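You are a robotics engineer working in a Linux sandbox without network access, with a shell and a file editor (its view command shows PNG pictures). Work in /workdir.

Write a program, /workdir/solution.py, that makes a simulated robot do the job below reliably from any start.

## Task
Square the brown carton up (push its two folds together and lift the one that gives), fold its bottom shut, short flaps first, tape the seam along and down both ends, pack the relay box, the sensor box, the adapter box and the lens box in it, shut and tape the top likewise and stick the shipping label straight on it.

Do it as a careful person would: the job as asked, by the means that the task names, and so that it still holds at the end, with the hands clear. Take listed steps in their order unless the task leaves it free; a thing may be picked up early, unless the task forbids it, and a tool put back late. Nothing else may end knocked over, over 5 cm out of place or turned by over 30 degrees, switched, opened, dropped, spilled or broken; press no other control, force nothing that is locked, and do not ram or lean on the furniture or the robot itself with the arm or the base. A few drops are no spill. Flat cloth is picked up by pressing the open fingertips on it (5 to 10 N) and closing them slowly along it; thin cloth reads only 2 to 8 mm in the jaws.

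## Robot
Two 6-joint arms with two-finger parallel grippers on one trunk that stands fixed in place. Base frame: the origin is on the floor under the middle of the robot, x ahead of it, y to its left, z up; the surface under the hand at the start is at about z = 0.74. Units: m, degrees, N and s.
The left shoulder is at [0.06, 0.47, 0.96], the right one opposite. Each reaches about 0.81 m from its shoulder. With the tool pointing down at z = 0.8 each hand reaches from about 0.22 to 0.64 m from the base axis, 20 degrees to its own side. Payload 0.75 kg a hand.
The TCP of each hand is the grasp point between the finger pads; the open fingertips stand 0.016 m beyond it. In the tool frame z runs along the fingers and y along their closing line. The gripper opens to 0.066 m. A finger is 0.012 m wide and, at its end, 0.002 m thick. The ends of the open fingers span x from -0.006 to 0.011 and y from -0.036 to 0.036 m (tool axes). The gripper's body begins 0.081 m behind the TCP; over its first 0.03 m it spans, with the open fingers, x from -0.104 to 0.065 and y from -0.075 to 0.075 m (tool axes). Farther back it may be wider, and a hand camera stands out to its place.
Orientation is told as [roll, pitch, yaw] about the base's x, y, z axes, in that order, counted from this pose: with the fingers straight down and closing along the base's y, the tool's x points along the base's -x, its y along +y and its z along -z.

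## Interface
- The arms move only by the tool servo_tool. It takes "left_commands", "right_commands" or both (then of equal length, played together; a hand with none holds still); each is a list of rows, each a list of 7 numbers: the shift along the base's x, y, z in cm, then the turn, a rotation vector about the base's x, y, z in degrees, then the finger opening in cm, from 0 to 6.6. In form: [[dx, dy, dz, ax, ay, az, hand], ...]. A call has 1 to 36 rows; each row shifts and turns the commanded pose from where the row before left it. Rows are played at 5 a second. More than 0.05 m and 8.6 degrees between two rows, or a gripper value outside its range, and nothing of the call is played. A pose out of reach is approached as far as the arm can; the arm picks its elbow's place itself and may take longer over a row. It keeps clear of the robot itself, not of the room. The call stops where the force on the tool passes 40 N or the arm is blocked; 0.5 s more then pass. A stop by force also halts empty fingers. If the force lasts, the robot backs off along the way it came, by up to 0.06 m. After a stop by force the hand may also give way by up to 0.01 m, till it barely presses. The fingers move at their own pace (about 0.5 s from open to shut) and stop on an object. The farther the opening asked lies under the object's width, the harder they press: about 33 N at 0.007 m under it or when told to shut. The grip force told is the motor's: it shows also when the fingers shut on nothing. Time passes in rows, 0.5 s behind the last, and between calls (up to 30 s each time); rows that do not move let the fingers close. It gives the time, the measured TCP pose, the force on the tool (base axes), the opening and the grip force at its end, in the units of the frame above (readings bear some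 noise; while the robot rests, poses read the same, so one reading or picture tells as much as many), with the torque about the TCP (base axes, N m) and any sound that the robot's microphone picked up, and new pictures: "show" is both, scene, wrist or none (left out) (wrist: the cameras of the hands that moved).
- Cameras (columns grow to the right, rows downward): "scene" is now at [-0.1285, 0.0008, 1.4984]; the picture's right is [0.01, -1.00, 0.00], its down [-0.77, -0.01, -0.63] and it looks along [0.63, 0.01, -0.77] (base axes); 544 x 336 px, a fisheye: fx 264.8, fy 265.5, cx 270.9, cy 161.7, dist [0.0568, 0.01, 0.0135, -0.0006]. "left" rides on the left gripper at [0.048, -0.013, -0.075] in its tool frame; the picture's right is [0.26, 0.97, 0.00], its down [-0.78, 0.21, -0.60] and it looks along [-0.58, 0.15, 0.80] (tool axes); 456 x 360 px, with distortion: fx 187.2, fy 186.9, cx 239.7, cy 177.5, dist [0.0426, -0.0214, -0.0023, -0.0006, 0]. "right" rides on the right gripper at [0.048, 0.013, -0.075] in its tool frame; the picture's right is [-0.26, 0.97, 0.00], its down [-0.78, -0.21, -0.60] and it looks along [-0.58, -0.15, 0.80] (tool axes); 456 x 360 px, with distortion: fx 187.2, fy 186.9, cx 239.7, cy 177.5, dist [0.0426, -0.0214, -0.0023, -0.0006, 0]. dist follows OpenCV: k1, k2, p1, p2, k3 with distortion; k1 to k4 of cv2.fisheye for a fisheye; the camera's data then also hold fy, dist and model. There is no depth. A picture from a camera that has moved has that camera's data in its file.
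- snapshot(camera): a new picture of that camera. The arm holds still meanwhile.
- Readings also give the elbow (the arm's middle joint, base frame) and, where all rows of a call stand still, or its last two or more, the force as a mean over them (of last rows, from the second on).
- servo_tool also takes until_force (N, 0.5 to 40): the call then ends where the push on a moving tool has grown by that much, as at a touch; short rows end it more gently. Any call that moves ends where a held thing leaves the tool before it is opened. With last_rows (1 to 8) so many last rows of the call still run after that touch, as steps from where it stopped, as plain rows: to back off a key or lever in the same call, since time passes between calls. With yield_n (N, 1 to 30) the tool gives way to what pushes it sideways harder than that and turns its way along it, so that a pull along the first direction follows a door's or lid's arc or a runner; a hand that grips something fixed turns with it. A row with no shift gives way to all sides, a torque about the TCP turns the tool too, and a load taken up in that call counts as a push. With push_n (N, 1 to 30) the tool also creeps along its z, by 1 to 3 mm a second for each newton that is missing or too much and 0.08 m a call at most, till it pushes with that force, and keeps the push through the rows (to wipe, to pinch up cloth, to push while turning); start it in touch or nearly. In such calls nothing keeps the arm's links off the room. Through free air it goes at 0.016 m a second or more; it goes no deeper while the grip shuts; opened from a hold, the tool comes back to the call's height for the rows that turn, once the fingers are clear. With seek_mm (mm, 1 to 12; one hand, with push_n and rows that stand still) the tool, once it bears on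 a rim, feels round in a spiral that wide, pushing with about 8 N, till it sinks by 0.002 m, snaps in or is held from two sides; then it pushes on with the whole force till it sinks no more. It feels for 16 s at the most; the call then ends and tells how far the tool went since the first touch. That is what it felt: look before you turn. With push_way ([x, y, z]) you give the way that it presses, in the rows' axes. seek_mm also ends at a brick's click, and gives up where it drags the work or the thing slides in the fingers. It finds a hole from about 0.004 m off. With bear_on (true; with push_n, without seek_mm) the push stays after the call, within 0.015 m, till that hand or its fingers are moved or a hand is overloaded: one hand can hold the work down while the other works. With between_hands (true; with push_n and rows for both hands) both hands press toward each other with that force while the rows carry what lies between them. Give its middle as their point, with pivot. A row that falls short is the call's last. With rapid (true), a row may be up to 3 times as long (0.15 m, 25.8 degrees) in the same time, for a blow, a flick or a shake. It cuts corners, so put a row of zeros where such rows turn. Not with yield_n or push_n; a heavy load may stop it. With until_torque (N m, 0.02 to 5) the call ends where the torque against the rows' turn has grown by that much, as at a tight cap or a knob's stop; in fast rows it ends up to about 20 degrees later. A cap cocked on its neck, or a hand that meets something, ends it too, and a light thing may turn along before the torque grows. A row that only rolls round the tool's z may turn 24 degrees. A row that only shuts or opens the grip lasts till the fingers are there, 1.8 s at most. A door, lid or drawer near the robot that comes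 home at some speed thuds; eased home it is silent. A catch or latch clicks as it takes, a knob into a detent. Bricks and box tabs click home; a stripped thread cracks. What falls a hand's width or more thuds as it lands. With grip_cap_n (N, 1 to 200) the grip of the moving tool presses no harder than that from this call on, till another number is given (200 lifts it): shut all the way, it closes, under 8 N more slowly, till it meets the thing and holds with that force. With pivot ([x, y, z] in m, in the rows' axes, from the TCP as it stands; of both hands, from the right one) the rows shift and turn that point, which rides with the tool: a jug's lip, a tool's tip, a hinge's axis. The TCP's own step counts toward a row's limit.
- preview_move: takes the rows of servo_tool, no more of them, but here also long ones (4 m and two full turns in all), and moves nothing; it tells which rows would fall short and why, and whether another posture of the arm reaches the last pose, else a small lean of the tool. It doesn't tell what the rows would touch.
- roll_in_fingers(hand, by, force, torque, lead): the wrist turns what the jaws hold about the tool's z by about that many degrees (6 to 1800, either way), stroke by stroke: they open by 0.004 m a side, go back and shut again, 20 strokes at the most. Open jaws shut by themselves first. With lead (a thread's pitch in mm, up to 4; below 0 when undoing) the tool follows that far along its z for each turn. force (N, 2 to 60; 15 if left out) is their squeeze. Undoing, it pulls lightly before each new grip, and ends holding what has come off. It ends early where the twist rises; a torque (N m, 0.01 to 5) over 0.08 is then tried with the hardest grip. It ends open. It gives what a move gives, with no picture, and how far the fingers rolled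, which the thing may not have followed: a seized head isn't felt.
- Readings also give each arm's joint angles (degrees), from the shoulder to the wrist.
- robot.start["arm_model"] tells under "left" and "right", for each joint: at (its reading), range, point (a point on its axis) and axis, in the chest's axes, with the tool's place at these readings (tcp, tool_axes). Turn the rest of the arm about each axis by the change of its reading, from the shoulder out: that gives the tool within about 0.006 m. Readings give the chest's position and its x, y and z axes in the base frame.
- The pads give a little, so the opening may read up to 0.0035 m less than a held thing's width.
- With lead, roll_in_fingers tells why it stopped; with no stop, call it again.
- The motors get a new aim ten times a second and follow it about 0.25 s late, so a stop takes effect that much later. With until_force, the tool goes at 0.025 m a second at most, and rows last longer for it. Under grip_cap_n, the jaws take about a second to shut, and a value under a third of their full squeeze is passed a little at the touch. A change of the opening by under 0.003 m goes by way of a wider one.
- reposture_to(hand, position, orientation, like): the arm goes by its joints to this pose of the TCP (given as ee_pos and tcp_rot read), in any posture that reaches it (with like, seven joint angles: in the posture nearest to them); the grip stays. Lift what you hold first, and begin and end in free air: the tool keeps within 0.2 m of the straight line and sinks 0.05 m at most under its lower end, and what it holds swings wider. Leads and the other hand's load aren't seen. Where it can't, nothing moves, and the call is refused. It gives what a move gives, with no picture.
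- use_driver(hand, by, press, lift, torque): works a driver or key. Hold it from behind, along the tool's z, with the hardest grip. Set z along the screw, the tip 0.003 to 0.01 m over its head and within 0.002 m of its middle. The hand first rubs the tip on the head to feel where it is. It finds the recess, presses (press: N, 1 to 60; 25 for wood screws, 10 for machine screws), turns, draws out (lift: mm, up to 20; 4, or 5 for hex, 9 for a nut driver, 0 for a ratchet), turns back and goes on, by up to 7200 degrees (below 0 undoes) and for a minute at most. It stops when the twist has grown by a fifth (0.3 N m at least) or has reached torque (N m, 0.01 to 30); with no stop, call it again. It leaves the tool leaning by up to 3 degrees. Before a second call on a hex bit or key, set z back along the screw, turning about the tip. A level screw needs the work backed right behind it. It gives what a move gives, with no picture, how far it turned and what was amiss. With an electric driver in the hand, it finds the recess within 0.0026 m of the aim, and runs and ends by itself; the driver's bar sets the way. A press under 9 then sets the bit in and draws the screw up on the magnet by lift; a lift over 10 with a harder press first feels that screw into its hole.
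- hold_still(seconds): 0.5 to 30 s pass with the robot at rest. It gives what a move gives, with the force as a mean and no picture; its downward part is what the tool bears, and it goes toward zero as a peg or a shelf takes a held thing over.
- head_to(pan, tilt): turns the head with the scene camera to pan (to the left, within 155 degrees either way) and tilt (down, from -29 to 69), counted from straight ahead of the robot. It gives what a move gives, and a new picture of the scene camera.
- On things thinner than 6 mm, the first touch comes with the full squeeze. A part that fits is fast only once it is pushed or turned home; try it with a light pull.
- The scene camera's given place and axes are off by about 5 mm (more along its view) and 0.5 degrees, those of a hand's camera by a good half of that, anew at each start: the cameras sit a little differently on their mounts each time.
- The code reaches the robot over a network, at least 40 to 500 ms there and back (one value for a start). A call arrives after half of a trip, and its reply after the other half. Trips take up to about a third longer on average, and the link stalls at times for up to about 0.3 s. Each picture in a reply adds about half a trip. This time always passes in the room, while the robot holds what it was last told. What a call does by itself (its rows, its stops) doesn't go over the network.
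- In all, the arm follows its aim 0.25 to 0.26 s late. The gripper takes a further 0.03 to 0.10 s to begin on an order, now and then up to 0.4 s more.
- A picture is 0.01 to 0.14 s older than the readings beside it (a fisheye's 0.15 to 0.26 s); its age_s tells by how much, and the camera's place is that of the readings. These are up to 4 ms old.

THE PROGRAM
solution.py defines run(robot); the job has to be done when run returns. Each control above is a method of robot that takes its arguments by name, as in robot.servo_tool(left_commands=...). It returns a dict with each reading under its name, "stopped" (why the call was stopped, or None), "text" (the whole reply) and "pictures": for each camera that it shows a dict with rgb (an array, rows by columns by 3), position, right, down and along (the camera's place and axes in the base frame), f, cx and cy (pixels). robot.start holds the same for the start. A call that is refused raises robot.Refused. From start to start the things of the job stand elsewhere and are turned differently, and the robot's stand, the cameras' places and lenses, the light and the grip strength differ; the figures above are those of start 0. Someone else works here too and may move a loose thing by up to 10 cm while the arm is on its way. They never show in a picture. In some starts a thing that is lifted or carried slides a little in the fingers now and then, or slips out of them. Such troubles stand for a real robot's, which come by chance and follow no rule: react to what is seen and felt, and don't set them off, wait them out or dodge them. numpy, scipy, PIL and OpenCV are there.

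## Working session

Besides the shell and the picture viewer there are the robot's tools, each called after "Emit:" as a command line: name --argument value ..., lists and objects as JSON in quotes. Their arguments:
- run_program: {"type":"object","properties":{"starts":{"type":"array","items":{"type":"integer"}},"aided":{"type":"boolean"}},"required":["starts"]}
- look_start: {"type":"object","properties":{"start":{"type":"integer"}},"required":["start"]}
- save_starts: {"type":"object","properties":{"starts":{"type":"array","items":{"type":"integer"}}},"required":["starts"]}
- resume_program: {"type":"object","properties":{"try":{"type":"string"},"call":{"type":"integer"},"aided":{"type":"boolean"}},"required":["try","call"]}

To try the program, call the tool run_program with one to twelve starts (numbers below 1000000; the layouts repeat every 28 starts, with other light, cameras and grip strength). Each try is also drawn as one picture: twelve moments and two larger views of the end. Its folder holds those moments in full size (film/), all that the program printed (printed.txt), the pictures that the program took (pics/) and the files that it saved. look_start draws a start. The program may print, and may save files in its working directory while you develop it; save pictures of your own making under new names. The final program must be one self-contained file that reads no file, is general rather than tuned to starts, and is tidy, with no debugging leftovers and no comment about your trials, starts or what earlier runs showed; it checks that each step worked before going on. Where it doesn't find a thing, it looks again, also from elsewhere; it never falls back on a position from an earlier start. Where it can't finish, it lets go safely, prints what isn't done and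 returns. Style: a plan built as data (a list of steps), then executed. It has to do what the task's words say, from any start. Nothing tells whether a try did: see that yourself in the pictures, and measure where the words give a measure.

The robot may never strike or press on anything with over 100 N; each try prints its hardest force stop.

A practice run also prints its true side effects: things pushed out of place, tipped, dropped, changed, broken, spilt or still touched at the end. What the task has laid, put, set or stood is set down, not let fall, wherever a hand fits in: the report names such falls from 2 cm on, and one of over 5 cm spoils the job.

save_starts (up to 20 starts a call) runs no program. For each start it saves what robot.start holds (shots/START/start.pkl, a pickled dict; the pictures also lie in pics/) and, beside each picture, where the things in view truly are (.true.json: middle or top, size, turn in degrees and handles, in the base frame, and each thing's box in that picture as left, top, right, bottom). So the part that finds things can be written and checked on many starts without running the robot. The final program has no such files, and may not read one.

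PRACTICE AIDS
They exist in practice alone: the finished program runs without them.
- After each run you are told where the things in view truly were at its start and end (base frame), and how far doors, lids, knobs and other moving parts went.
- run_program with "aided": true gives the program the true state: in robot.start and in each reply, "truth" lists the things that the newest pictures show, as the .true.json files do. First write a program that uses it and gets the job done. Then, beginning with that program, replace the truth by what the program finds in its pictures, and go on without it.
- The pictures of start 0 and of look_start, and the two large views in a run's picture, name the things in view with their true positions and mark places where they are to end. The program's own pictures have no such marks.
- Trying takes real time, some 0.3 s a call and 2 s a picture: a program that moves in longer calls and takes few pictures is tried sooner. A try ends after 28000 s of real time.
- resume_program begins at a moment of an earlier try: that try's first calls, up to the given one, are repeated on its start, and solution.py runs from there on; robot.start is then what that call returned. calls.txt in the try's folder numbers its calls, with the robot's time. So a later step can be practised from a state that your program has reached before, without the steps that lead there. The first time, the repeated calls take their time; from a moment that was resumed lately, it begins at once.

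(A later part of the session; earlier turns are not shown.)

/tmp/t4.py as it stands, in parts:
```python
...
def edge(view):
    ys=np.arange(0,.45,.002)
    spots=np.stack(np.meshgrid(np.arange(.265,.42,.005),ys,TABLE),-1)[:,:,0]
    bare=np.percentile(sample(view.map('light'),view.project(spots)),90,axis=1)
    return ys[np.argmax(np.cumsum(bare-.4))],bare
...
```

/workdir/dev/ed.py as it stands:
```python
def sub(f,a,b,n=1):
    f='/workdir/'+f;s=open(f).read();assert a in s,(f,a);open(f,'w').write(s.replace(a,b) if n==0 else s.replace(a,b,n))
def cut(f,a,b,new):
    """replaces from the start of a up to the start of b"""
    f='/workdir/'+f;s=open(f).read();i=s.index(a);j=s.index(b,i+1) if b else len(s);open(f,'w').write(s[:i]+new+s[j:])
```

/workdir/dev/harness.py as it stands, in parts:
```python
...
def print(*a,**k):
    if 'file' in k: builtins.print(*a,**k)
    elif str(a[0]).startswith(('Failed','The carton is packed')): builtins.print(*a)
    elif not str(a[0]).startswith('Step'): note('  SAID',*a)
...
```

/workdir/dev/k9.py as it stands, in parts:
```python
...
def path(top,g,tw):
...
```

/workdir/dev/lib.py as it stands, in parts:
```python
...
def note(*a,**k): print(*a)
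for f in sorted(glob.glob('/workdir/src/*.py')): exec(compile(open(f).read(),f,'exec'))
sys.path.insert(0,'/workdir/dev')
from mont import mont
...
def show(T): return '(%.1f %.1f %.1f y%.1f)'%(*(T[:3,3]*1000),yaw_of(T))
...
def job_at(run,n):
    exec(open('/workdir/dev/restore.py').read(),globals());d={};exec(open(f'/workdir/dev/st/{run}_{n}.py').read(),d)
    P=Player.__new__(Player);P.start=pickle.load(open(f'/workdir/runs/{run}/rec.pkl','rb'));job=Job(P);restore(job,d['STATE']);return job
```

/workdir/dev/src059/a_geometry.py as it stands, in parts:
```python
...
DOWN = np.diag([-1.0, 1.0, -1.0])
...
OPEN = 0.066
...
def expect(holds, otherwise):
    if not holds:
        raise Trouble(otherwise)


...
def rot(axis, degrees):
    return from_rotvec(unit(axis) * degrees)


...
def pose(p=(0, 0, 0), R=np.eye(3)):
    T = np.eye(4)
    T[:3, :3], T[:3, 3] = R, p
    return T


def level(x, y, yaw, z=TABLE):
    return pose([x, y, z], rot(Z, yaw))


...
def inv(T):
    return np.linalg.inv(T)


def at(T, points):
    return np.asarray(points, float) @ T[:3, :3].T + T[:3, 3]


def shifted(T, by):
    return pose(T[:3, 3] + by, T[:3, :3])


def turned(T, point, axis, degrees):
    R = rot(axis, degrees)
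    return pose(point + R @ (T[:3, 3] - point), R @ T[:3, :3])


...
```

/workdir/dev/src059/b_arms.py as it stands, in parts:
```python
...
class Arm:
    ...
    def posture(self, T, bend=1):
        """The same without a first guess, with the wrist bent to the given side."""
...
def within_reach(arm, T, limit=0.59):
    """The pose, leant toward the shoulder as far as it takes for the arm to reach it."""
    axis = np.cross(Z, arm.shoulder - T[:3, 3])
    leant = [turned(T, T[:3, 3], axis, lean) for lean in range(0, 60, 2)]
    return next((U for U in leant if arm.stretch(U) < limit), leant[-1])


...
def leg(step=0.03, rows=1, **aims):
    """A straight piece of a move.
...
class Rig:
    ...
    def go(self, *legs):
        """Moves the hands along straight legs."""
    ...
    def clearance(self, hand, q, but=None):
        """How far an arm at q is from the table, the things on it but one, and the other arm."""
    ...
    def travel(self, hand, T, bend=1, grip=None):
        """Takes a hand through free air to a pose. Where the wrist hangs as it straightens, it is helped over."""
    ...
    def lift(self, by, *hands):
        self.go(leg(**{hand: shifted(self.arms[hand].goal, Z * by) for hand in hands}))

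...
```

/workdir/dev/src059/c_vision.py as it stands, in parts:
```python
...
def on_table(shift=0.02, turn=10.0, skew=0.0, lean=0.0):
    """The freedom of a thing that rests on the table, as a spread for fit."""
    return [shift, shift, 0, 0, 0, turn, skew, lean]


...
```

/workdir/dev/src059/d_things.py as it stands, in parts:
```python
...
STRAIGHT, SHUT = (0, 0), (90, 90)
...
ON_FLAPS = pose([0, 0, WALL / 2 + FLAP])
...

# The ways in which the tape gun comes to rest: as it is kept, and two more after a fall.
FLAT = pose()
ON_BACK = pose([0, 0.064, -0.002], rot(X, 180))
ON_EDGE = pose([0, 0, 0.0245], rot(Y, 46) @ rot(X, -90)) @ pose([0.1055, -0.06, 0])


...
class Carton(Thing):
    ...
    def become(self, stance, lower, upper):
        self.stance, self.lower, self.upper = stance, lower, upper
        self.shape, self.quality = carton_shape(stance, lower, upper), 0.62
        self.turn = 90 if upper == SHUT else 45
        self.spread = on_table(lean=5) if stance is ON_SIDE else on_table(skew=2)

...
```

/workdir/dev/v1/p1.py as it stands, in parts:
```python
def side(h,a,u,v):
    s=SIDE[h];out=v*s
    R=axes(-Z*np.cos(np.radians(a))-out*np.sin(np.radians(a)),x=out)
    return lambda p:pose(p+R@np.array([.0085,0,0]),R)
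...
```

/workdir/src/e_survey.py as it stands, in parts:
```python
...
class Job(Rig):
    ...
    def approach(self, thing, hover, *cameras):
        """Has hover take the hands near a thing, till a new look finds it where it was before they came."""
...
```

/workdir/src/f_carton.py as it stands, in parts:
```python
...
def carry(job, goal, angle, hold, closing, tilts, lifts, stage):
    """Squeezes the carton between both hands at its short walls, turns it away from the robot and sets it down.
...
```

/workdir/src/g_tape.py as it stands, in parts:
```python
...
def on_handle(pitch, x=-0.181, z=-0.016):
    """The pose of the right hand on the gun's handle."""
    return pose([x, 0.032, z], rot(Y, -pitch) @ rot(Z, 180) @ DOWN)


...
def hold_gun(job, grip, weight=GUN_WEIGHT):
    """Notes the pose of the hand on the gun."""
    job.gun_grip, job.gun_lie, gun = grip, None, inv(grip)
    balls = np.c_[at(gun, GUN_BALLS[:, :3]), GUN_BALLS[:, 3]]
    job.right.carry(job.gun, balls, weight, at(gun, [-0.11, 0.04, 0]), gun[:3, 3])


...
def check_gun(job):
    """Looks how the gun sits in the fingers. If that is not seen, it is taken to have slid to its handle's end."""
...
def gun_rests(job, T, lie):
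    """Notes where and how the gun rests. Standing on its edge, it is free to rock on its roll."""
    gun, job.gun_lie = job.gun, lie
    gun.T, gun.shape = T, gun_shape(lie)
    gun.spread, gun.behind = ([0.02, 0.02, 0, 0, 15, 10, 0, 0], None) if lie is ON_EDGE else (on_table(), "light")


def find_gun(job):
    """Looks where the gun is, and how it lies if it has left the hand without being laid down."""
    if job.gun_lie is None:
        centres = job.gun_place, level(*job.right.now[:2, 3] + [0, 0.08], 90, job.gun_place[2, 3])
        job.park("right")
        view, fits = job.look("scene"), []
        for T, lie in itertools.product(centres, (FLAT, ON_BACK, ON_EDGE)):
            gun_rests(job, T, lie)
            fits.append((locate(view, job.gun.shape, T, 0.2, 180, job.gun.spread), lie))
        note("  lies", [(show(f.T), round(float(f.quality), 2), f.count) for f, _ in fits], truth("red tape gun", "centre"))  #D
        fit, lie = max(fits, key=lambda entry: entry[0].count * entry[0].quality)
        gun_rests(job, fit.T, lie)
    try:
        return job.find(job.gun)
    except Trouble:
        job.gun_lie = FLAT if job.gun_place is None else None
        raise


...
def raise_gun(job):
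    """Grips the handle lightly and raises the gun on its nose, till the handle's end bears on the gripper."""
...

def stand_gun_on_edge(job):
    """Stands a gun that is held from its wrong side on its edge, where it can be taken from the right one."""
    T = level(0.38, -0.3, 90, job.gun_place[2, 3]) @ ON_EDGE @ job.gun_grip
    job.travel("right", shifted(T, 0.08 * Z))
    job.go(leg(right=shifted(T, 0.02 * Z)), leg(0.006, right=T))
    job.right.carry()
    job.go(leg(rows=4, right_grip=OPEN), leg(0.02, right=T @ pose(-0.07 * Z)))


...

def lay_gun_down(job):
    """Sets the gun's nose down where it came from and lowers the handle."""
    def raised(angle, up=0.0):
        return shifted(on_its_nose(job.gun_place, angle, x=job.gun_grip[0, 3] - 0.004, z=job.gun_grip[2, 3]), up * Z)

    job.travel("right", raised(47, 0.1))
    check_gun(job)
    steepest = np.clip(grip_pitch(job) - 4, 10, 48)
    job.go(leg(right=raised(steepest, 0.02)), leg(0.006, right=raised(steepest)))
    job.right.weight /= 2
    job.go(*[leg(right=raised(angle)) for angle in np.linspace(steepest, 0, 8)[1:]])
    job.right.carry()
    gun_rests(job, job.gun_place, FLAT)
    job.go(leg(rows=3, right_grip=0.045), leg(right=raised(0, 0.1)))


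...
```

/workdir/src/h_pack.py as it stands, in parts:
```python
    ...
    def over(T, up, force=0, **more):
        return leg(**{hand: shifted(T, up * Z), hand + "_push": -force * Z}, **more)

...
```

```bash
cd /workdir && python3 - <<'E'
import sys;sys.path.insert(0,'dev')
from ed import *
f='src/d_things.py'
sub(f,'''# The ways in which the tape gun comes to rest: as it is kept, and two more after a fall.
''','''# The ways in which the tape gun comes to rest: as it is kept, and after a fall also on its back or on its roll's edge.
''')
sub(f,'''ON_EDGE = pose([0, 0, 0.0245], rot(Y, 46) @ rot(X, -90)) @ pose([0.1055, -0.06, 0])
''','''NOSE_DOWN, NOSE_UP = (pose(0.0245 * Z, rot(Y, tilt) @ rot(X, -90)) @ pose([0.1055, -0.06, 0]) for tilt in (46, -23))
''')
f='src/g_tape.py'
sub(f,'''    gun.spread, gun.behind = ([0.02, 0.02, 0, 0, 15, 10, 0, 0], None) if lie is ON_EDGE else (on_table(), "light")
''','''    gun.spread, gun.behind = (on_table(), "light") if lie[2, 2] ** 2 > 0.5 else ([0.02, 0.02, 0, 0, 8, 10, 0, 0], None)
''')
sub(f,"(FLAT, ON_BACK, ON_EDGE)","(FLAT, ON_BACK, NOSE_DOWN, NOSE_UP)")
cut(f,'def stand_gun_on_edge(','def lay_gun_down(','''def turning_place(job, yaw):
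    """Where the gun is stood on its edge to be turned over."""
    return level(0.42, job.gun_place[1, 3] + 0.1, yaw, job.gun_place[2, 3])


def release_gun(job, T):
    """Sets the gun down with the hand at T, from where it is left to settle by itself."""
    job.travel("right", shifted(T, 0.08 * Z))
    with contextlib.suppress(Stopped):
        job.go(leg(right=shifted(T, 0.02 * Z)), leg(0.006, right=T))
    job.right.carry()
    job.go(leg(rows=4, right_grip=OPEN), leg(0.02, right=T @ pose(-0.07 * Z)), leg(right=shifted(T, 0.16 * Z)))


def tip_gun_over(job):
    """Takes a gun that stands on its edge by the handle, from above, and lays it over on its proper side."""
    arm, lie, place = job.right, job.gun_lie, turning_place(job, 10)
    tipped = turned(place, at(place, [0, -0.027, -0.029]), place[:3, 0], 62)

    def grasp(T):
        grasps = [pose(at(lie, [-0.195, 0.042, 0]), rot(Z, turn) @ DOWN) for turn in (0, 180)]
        return min(grasps, key=lambda G: arm.posture(T @ G)[1] + arm.posture(tipped @ G)[1])

    def hover(T):
        job.travel("right", within_reach(arm, shifted(T @ grasp(T), 0.11 * Z)), grip=OPEN)

    T = job.approach(job.gun, hover, "scene", "right")
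    job.go(leg(right=shifted(T @ grasp(T), 0.06 * Z)), leg(0.015, right=T @ grasp(T)), leg(rows=5, right_grip=0))
    note("  tip grip", arm.gap)  #D
    expect(abs(arm.gap - 0.03) < 0.006, "the tape gun's handle was missed")
    hold_gun(job, inv(lie) @ grasp(T))
    job.lift(0.08, "right")
    release_gun(job, tipped @ grasp(T))


def take_gun(job):
    """Takes the gun up; one that has fallen on its back or on its edge is first turned over."""
    job.right.carry()
    find_gun(job)
    if job.gun_lie is ON_BACK:
        raise_gun(job)
        release_gun(job, turning_place(job, 70) @ NOSE_DOWN @ job.gun_grip)
        find_gun(job)
    if job.gun_lie is NOSE_DOWN or job.gun_lie is NOSE_UP:
        tip_gun_over(job)
        find_gun(job)
    expect(job.gun_lie is FLAT, "the tape gun does not lie on its proper side")
    raise_gun(job)
    check_gun(job)


''')
E
grep -n ON_EDGE src/*.py; cat > /tmp/t8.py <<'E'
import sys;sys.path.insert(0,'/workdir/dev')
from lib import *
job=job_at('060_start72',71);arm=job.right
job.carton.become(ON_FLAPS,STRAIGHT,SHUT);job.carton.T=level(.375,-.045,16);job.gun_place=job.gun.T.copy();print(show(job.gun.T));job.things.remove(job.gun)
job.left.aim=job.left.posture(pose([.3,.3,1.04],DOWN))[0]
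def rep(tag,T):
    o=[]
    for U in (shifted(T,.08*Z),T,T@pose(-.07*Z),shifted(T,.16*Z)):
        q,m=arm.posture(U);o.append((round(m,3),round(job.clearance('right',q),3)))
    print(tag,np.array(o).tolist(),arm.posture(T)[0].round())
for yaw in (-10,10,30):
  place=turning_place(job,yaw);tipped=turned(place, at(place, [0, -0.027, -0.029]), place[:3, 0], 62)
  for nm,lie in(('down',NOSE_DOWN),('up',NOSE_UP)):
    for turn in(0,180):
        G=pose(at(lie, [-0.195, 0.042, 0]), rot(Z, turn) @ DOWN);arm.carry();rep((yaw,nm,turn),tipped@G)
for yaw in (0,30,50,70,90): rep(('back',yaw),turning_place(job,yaw)@NOSE_DOWN@inv(ON_BACK)@on_handle(52))
for yaw in (-90,-60,-30,0,90,180): rep(('exp',yaw),turning_place(job,yaw)@NOSE_DOWN@on_handle(52))
E
python3 /tmp/t8.py
```

```text
(613.7 -346.4 769.0 y4.6)
(-10, 'down', 0) [[0.0, 0.086], [0.0, 0.061], [0.0, 0.05], [0.0, 0.132]] [-18.  24. 137.  73.  66. -70.]
(-10, 'down', 180) [[0.0, 0.086], [0.0, 0.02], [0.0, 0.053], [0.0, 0.132]] [-18.  23. 139.  73.  66. 110.]
(-10, 'up', 0) [[0.0, 0.044], [0.0, 0.023], [0.0, 0.025], [0.0, 0.089]] [  2.  33. 143.  99.  61. -85.]
(-10, 'up', 180) [[0.0, 0.055], [0.0, -0.015], [0.0, 0.008], [0.0, 0.089]] [  2.  32. 144. 100.  61.  94.]
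(10, 'down', 0) [[0.0, 0.134], [0.0, 0.067], [0.0, 0.1], [0.0, 0.169]] [-15.  34. 112.  54.  79. -59.]
(10, 'down', 180) [[0.0, 0.1], [0.0, 0.067], [0.0, 0.1], [0.0, 0.172]] [-15.  33. 114.  54.  79. 120.]
(10, 'up', 0) [[0.0, 0.079], [0.0, 0.023], [0.0, 0.056], [0.0, 0.117]] [ -4.  36. 126.  68.  68. -71.]
(10, 'up', 180) [[0.0, 0.055], [0.0, 0.023], [0.0, 0.056], [0.0, 0.117]] [ -5.  36. 127.  68.  67. 108.]
(30, 'down', 0) [[0.0, 0.147], [0.0, 0.067], [0.0, 0.1], [0.0, 0.196]] [ -9.  47.  84.  44.  97. -54.]
(30, 'down', 180) [[0.0, 0.147], [0.0, 0.067], [0.0, 0.1], [0.0, 0.196]] [ -9.  46.  85.  43.  96. 125.]
(30, 'up', 0) [[0.0, 0.103], [0.0, 0.023], [0.0, 0.056], [0.0, 0.137]] [ -3.  43. 106.  48.  81. -64.]
(30, 'up', 180) [[0.0, 0.103], [0.0, 0.023], [0.0, 0.056], [0.0, 0.135]] [ -4.  43. 107.  48.  81. 115.]
('back', 0) [[0.0, 0.067], [0.0, 0.038], [0.0, 0.077], [0.0, 0.095]] [ 27.   6. 145. 143.  30. 143.]
('back', 30) [[0.001, 0.087], [0.0, 0.087], [0.0, 0.085], [0.0, 0.097]] [  9.  13. 133.  85.  51. 165.]
('back', 50) [[0.019, 0.097], [0.0, 0.097], [0.0, 0.149], [0.0, 0.108]] [  5.  20. 119.  64.  66. 167.]
('back', 70) [[0.009, 0.105], [0.0, 0.105], [0.0, 0.153], [0.001, 0.114]] [  6.  29. 103.  50.  82. 166.]
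('back', 90) [[0.0, 0.112], [0.0, 0.103], [0.0, 0.138], [0.021, 0.117]] [  9.  38.  85.  40.  97. 162.]
('exp', -90) [[0.123, -0.002], [0.106, -0.002], [0.133, -0.011], [0.218, 0.058]] [  38.   69.   15.   -5.  121. -129.]
('exp', -60) [[0.064, 0.014], [0.007, -0.029], [0.095, -0.004], [0.185, 0.09]] [  47.   54.   54.  -24.  121. -150.]
('exp', -30) [[0.0, 0.032], [0.0, -0.031], [0.0, -0.008], [0.013, 0.095]] [  54.   40.   83.  -38.   99. -161.]
('exp', 0) [[0.011, 0.033], [0.0, -0.017], [0.0, -0.006], [0.0, 0.095]] [  58.   26.  109.  -54.   76. -167.]
('exp', 90) [[0.0, 0.111], [0.0, 0.084], [0.0, 0.077], [0.0, 0.118]] [ 16.   8. 141. 135.  30. -96.]
('exp', 180) [[0.0, 0.086], [0.0, 0.086], [0.0, 0.096], [0.0, 0.097]] [ 12.  46.  71.  46.  96. -71.]
```

```bash
cd /workdir; ls; ls src dev; wc -l src/*.py; cat dev/make.sh; diff -r src dev/src059 | wc -l
```

```text
__pycache__
dev
pics
runs
shots
solution.py
src
start0
view
dev:
b.sh
c1.py
cal1.pkl
cal1.py
cal2.py
calls.py
cam.py
core.py
dry.py
e1.py
e2.py
e3.py
e4.py
e5.py
e6.py
e7.py
e8.py
ed.py
fing.py
g1.py
g2.py
gun_exp.py
h.py
harness.py
hook_off.py
id1.py
id2.py
k1.py
k10.py
k2.py
k3.py
k4.py
k5.py
k9.py
l.sh
lay.py
lib.py
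lib0.py
m.py
m2.py
make.sh
mont.py
off.py
p1.py
p2.py
p3.py
p4.py
p4_old.py
p5.py
p5_old.py
p6.py
p7.py
q1.py
r1.py
replay.py
restore.py
resume.py
room.py
s.sh
sol047.py
src049
src050
src051
src054
src059
st
state.py
t1.py
t10.py
t11.py
t12.py
t13.py
t2.py
t3.py
t4.py
t5.py
t6.py
t7.py
t8.py
t9.py
t_open.py
v1
vis.py
x.py
z.py

src:
a_geometry.py
b_arms.py
c_vision.py
d_things.py
e_survey.py
f_carton.py
g_tape.py
h_pack.py
i_label.py
k_plan.py
  164 src/a_geometry.py
  332 src/b_arms.py
  236 src/c_vision.py
  114 src/d_things.py
  161 src/e_survey.py
  366 src/f_carton.py
  325 src/g_tape.py
  244 src/h_pack.py
  113 src/i_label.py
   86 src/k_plan.py
 2141 total
cd /workdir
if [ "$1" = final ]; then cat src/*.py | grep -v '#D$' > solution.py; else cat src/*.py dev/harness.py "$@" > solution.py; fi
python3 -m py_compile solution.py
343
```

```bash
cd /workdir; cat src/g_tape.py
```

```text
# ---------------------------------------------------------------- the tape gun

GUN_WEIGHT = 2.8
GUN_BALLS = np.array([[-0.005, 0.005, 0, 0.028], [-0.045, 0.02, 0, 0.035], [-0.1055, 0.06, 0, 0.056],
                      [-0.27, 0.033, 0, 0.025]])


def on_handle(pitch, x=-0.181, z=-0.016):
    """The pose of the right hand on the gun's handle."""
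    return pose([x, 0.032, z], rot(Y, -pitch) @ rot(Z, 180) @ DOWN)


def on_its_nose(place, angle, pitch=None, **grip):
    """The same where the gun has been raised by an angle about its nose, pivoting between the fingertips."""
    raised = turned(place, at(place, [0.012, 0, -0.029]), place[:3, 1], angle)
    return raised @ on_handle(5 + angle if pitch is None else pitch, **grip)


def hold_gun(job, grip, weight=GUN_WEIGHT):
    """Notes the pose of the hand on the gun."""
    job.gun_grip, job.gun_lie, gun = grip, None, inv(grip)
    balls = np.c_[at(gun, GUN_BALLS[:, :3]), GUN_BALLS[:, 3]]
    job.right.carry(job.gun, balls, weight, at(gun, [-0.11, 0.04, 0]), gun[:3, 3])


def has_gun(job):
    return job.right.holds is job.gun and 0.017 < job.right.gap < 0.028


def grip_pitch(job):
    return np.degrees(np.arctan2(job.gun_grip[0, 2], job.gun_grip[0, 0]))


def check_gun(job):
    """Looks how the gun sits in the fingers. If that is not seen, it is taken to have slid to its handle's end."""
    expect(has_gun(job), "the tape gun is not in the fingers")
    view, spread = job.look("right"), [0.01, 0.0015, 0.006, 1.5, 4, 1.5, 0, 0]
    usual = pose([-0.181, 0.033, -0.012], on_handle(51)[:3, :3])
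    shares = (0, 1) if near(usual, job.gun_grip, 0.04, 180) else (0, 0.3, 0.5, 0.75, 1)
    fits = [Fit([view], gun_shape(), job.right.now @ inv(grip), spread, 30, None, grip[:3, 3])
            for grip in (between(usual, job.gun_grip, share) for share in shares)]
    best = max(fits, key=lambda fit: fit.count)
    held(job, best)  #D
    hold_gun(job, inv(best.T) @ job.right.now if best.quality > 0.4 else on_handle(60, -0.278, -0.008))
    expect(best.quality > 0.4, "the tape gun does not sit in the fingers as it should")


def gun_rests(job, T, lie):
    """Notes where and how the gun rests. Standing on its edge, it is free to rock on its roll."""
    gun, job.gun_lie = job.gun, lie
    gun.T, gun.shape = T, gun_shape(lie)
    gun.spread, gun.behind = (on_table(), "light") if lie[2, 2] ** 2 > 0.5 else ([0.02, 0.02, 0, 0, 8, 10, 0, 0], None)


def find_gun(job):
    """Looks where the gun is, and how it lies if it has left the hand without being laid down."""
    if job.gun_lie is None:
        centres = job.gun_place, level(*job.right.now[:2, 3] + [0, 0.08], 90, job.gun_place[2, 3])
        job.park("right")
        view, fits = job.look("scene"), []
        for T, lie in itertools.product(centres, (FLAT, ON_BACK, NOSE_DOWN, NOSE_UP)):
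            gun_rests(job, T, lie)
            fits.append((locate(view, job.gun.shape, T, 0.2, 180, job.gun.spread), lie))
        note("  lies", [(show(f.T), round(float(f.quality), 2), f.count) for f, _ in fits], truth("red tape gun", "centre"))  #D
        fit, lie = max(fits, key=lambda entry: entry[0].count * entry[0].quality)
        gun_rests(job, fit.T, lie)
    try:
        return job.find(job.gun)
    except Trouble:
        job.gun_lie = FLAT if job.gun_place is None else None
        raise


def within_roll(arm, T):
    """The gun's pose, turned about its handle as far as it takes for the wrist to come round to it."""
    places = [turned(T, at(T, on_handle(0)[:3, 3]), Z, angle) for angle in range(0, -16, -3)]
    return next((U for U in places if max(arm.posture(on_its_nose(U, angle))[1] for angle in (0, 47)) < 0.001), T)


def raise_gun(job):
    """Grips the handle lightly and raises the gun on its nose, till the handle's end bears on the gripper."""
    def hover(T):
        job.travel("right", shifted(on_its_nose(within_roll(arm, T), 0), 0.055 * Z), grip=0.045)

    arm, grip = job.right, inv(job.gun_lie) @ on_handle(52)
    place = within_roll(arm, job.approach(job.gun, hover))
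    job.go(leg(right=shifted(on_its_nose(place, 0), 0.05 * Z)), leg(0.02, right=on_its_nose(place, 0)),
           leg(rows=4, right_grip=0.019))
    note("  light gap", job.right.gap, job.readings["right_gripper_force"])  #D
    expect(0.02 < arm.gap < 0.028, "the tape gun's handle was missed")
    squeeze = job.readings["right_gripper_force"]
    if squeeze > 14:
        job.go(leg(rows=4, right_grip=arm.gap - (arm.gap - 0.019) * 11 / squeeze))
        note("  eased", job.right.gap, job.readings["right_gripper_force"])  #D
    job.gun_place = place if job.gun_place is None else job.gun_place
    hold_gun(job, grip, GUN_WEIGHT / 2)
    job.go(*[leg(0.02, right=on_its_nose(place, 45 * s, 5 + 50 * s)) for s in np.linspace(0, 1, 8)[1:]],
           leg(rows=3, right_grip=0))
    hold_gun(job, grip)
    job.lift(0.1, "right")


def turning_place(job, yaw):
    """Where the gun is stood on its edge to be turned over."""
    return level(0.42, job.gun_place[1, 3] + 0.1, yaw, job.gun_place[2, 3])


def release_gun(job, T):
    """Sets the gun down with the hand at T, from where it is left to settle by itself."""
    job.travel("right", shifted(T, 0.08 * Z))
    with contextlib.suppress(Stopped):
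        job.go(leg(right=shifted(T, 0.02 * Z)), leg(0.006, right=T))
    job.right.carry()
    job.go(leg(rows=4, right_grip=OPEN), leg(0.02, right=T @ pose(-0.07 * Z)), leg(right=shifted(T, 0.16 * Z)))


def tip_gun_over(job):
    """Takes a gun that stands on its edge by the handle, from above, and lays it over on its proper side."""
    arm, lie, place = job.right, job.gun_lie, turning_place(job, 10)
    tipped = turned(place, at(place, [0, -0.027, -0.029]), place[:3, 0], 62)

    def grasp(T):
        grasps = [pose(at(lie, [-0.195, 0.042, 0]), rot(Z, turn) @ DOWN) for turn in (0, 180)]
        return min(grasps, key=lambda G: arm.posture(T @ G)[1] + arm.posture(tipped @ G)[1])

    def hover(T):
        job.travel("right", within_reach(arm, shifted(T @ grasp(T), 0.11 * Z)), grip=OPEN)

    T = job.approach(job.gun, hover, "scene", "right")
    job.go(leg(right=shifted(T @ grasp(T), 0.06 * Z)), leg(0.015, right=T @ grasp(T)), leg(rows=5, right_grip=0))
    note("  tip grip", arm.gap)  #D
    expect(abs(arm.gap - 0.03) < 0.006, "the tape gun's handle was missed")
    hold_gun(job, inv(lie) @ grasp(T))
    job.lift(0.08, "right")
    release_gun(job, tipped @ grasp(T))


def take_gun(job):
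    """Takes the gun up; one that has fallen on its back or on its edge is first turned over."""
    job.right.carry()
    find_gun(job)
    if job.gun_lie is ON_BACK:
        raise_gun(job)
        release_gun(job, turning_place(job, 70) @ NOSE_DOWN @ job.gun_grip)
        find_gun(job)
    if job.gun_lie is NOSE_DOWN or job.gun_lie is NOSE_UP:
        tip_gun_over(job)
        find_gun(job)
    expect(job.gun_lie is FLAT, "the tape gun does not lie on its proper side")
    raise_gun(job)
    check_gun(job)


def lay_gun_down(job):
    """Sets the gun's nose down where it came from and lowers the handle."""
    def raised(angle, up=0.0):
        return shifted(on_its_nose(job.gun_place, angle, x=job.gun_grip[0, 3] - 0.004, z=job.gun_grip[2, 3]), up * Z)

    job.travel("right", raised(47, 0.1))
    check_gun(job)
    steepest = np.clip(grip_pitch(job) - 4, 10, 48)
    job.go(leg(right=raised(steepest, 0.02)), leg(0.006, right=raised(steepest)))
    job.right.weight /= 2
    job.go(*[leg(right=raised(angle)) for angle in np.linspace(steepest, 0, 8)[1:]])
    job.right.carry()
    gun_rests(job, job.gun_place, FLAT)
    job.go(leg(rows=3, right_grip=0.045), leg(right=raised(0, 0.1)))


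def put_gun_back(job):
    def in_place():
        job.right.carry()
        if job.gun_lie is FLAT:
            job.park("right")
        middle = pose([-0.14, 0.05, 0])
        return near(find_gun(job) @ middle, job.gun_place @ middle, 0.03, 18) and job.gun_lie is FLAT

    if not has_gun(job):
        if in_place():
            return
        take_gun(job)
    lay_gun_down(job)
    expect(in_place(), "the tape gun does not lie in its place")


def ready_gun(job):
    """Has the gun sit well in the right hand, by a new grip if need be."""
    def sits_well():
        return grip_pitch(job) > 43 and -0.2 < job.gun_grip[0, 3] and job.gun_grip[2, 3] < -0.002

    for _ in range(3):
        if not has_gun(job):
            take_gun(job)
        if sits_well():
            return
        note("REGRIP")  #D
        lay_gun_down(job)
    raise Trouble("the tape gun does not sit in the fingers as it should")


def gun_over(y, z, lean):
    """The gun with its roller at a point over the seam, its handle leaning back to the right."""
    return pose([0, y, z], rot(X, lean) @ np.column_stack([-Z, -Y, -X]))


def lay_strip(job):
    """Lays tape up the carton's right end and along the seam, and cuts it beyond the left end."""
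    carton, wall = job.carton, -HALF_LENGTH - 0.012
    ready_gun(job)

    def roller(y, z, lean, inward=0.0, down=0.0, brace=None, **more):
        top = carton.top
        if brace is not None:
            more.update(left_push=-brace * Z - 0.3 * inward * top[:3, 1])
        return leg(right=top @ gun_over(y, z, lean) @ job.gun_grip, right_push=inward * top[:3, 1] - down * Z, **more)

    def hover(_):
        if job.left.holds is None:
            job.travel("left", over_seam(carton, 0.078, 0.06), grip=OPEN)
        job.travel("right", carton.top @ gun_over(-0.19, 0.02, 40) @ job.gun_grip)

    job.approach(carton, hover)
    if job.left.holds is None:
        steady(job, 0.078)
    job.go(roller(-0.17, -0.02, 52), roller(-0.145, -0.036, 60))
    check_gun(job)
    job.go(roller(-0.135, -0.038, 60, brace=14), roller(wall, -0.038, 60, step=0.007))
    probe(job, "wall")  #D
    stuck = job.heard("rip")
    low = -0.038 - np.clip(at(inv(carton.top) @ job.right.now, job.right.contact)[2] + 0.045, 0, 0.006)
    for z, force in ((low, 7), (low, 9), (low + 0.004, 10), (-0.029, 11), (-0.024, 12)):
        job.go(roller(wall, z, 60, force, brace=14, rows=3))
        probe(job, "press")  #D
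        stuck = stuck or job.heard("rip")
        if stuck:
            break
    expect(stuck, "the tape does not take on the carton's end")
    job.go(roller(wall, z, 60, force + 1, rows=2), roller(wall, -0.002, 63, force + 1, step=0.005),
           roller(wall, 0.021, 57, force - 2, step=0.005), roller(-0.115, 0.029, 50, rows=2),
           roller(-0.108, 0.028, 3, brace=10, rows=3))
    unbroken = not job.heard("snap")
    check_gun(job)
    job.go(roller(-0.102, 0.014, 0, rows=3), roller(-0.102, 0.013, 0, down=5.5, rows=3),
           roller(-0.03, 0.013, 0, down=5.5, step=0.012), roller(0, 0.013, 2, down=5.5, step=0.012))
    probe(job, "middle")  #D
    expect(job.heard("rip"), "no tape runs off along the seam")
    unbroken = unbroken and not job.heard("snap")
    job.left.carry()
    job.go(leg(left=shifted(job.left.goal, 0.03 * Z + 0.02 * Y)))
    job.travel("left", pose([0.29, 0.26, carton.top[2, 3] + 0.05], axes([0.1, -0.55, -0.83], y=X)))
    for force in (5, 7, 9):
        job.go(roller(0.085, 0.013, 14, down=force, step=0.015), roller(0.106, 0.013, 16, down=force, step=0.007),
               roller(0.107, 0.013, 16, down=force, rows=2), roller(0.118, 0.013, 20, step=0.006),
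               roller(0.145, 0.013, 20, step=0.01))
        job.go(roller(0.15, -0.016, 18, step=0.006))
        if not job.heard("snap"):
            job.go(roller(0.149, -0.03, 14, step=0.004))
        if job.heard("snap"):
            break
        note("NOT CUT")  #D
        job.go(roller(0.15, 0.025, 16), roller(0.08, 0.022, 14))
    expect(job.heard("snap"), "the tape is not cut")
    job.go(roller(0.165, 0, 18), roller(0.16, 0.05, 25), roller(-0.16, 0.06, 20))
    expect(unbroken, "the tape has skipped a piece")


def check_tape(job):
    """Looks at the seam and at the right end, where the tape is of a stronger brown than the card beside it."""
    def taped(view, points):
        on, beside = ([np.mean([sample(view.saturation, view.project(at(top, points + x * X))) for x in xs], 0)
                       for xs in ((-0.01, 0, 0.01), (-0.05, -0.042, 0.042, 0.05))])
        note("  tape", (100 * (on - np.median(beside))).round().astype(int).tolist(), round(float(np.median(beside)), 2))  #D
        return np.all(on > np.median(beside) + 0.06)

    job.find(job.carton)
    top = job.carton.top
    expect(taped(job.look("scene"), np.linspace(-0.095 * Y, 0.095 * Y, 15)), "the tape leaves a part of the seam bare")
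    end = -HALF_LENGTH * Y
    eye, target = at(top, end + [[-0.02, -0.15, 0.09], [0.03, 0, -0.04]])
    job.travel("right", eye_pose("right", eye, target, 0), grip=OPEN)
    expect(taped(job.look("right"), end - np.linspace(0.01 * Z, 0.042 * Z, 5)), "the tape does not run down the end")


def tape_seam(job):
    lay_strip(job)
    expect(attempt(job, put_gun_back), "the tape gun cannot be put back")
    check_tape(job)


def spin(job, quarter, place):
    """Turns the carton a quarter round to the left, with the fingertips at two opposite corners.

    The first quarter takes the seam from across the robot to along it, the second one takes it on to across.
    """
    carton = job.carton
    half = (HALF_WIDTH, HALF_LENGTH) if quarter == 1 else (HALF_LENGTH, HALF_WIDTH)
    goal = job.place(*place, carton.top[2, 3])

    def start():
        yaw = wrap(yaw_of(carton.T) - 90 * (quarter - 1) - 60, 180) + 60
        return level(*carton.T[:2, 3], yaw, carton.top[2, 3])

    def hands(share, gap, z=-0.03):
        T = between(start(), goal, share)
        s = np.clip((yaw_of(T) - 12) / 90, 0, 1)
        leans = {"left": rot(X, 25 * s - 35) @ rot(Y, 8 + 17 * s), "right": rot(X, 30 * s - 32) @ rot(Y, 12 + 18 * s)}
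        return {hand: T @ pose(R=rot(Z, 90 - 90 * side)) @ pose([half[0] + gap, half[1] - 0.028, z], leans[hand])
                @ pose([0.0085, 0, 0], axes(-Z, x=X)) for hand, side in SIDE.items()}

    def hover(_):
        for hand in HANDS:
            job.travel(hand, hands(0, 0.02, 0.05)[hand], grip=0)

    job.find(carton)
    job.approach(carton, hover)
    steps = int(max(20, yaw_of(goal) - yaw_of(start())) / 5)
    job.go(leg(**hands(0, 0.02)), leg(0.008, **hands(0, 0.003)))
    job.insist(*[leg(**hands(share, 0)) for share in np.linspace(0, 1, steps + 1)[1:]])
    job.go(leg(0.01, **hands(1, 0.02)), leg(**hands(1, 0.02, 0.05)))
    carton.T = job.place(*place[:2], place[2] - 3 - 90 * (quarter - 1))
    job.park(*HANDS)
    job.find(carton)
    expect(near(start(), goal, 0.03, 12), "the carton did not turn")
```

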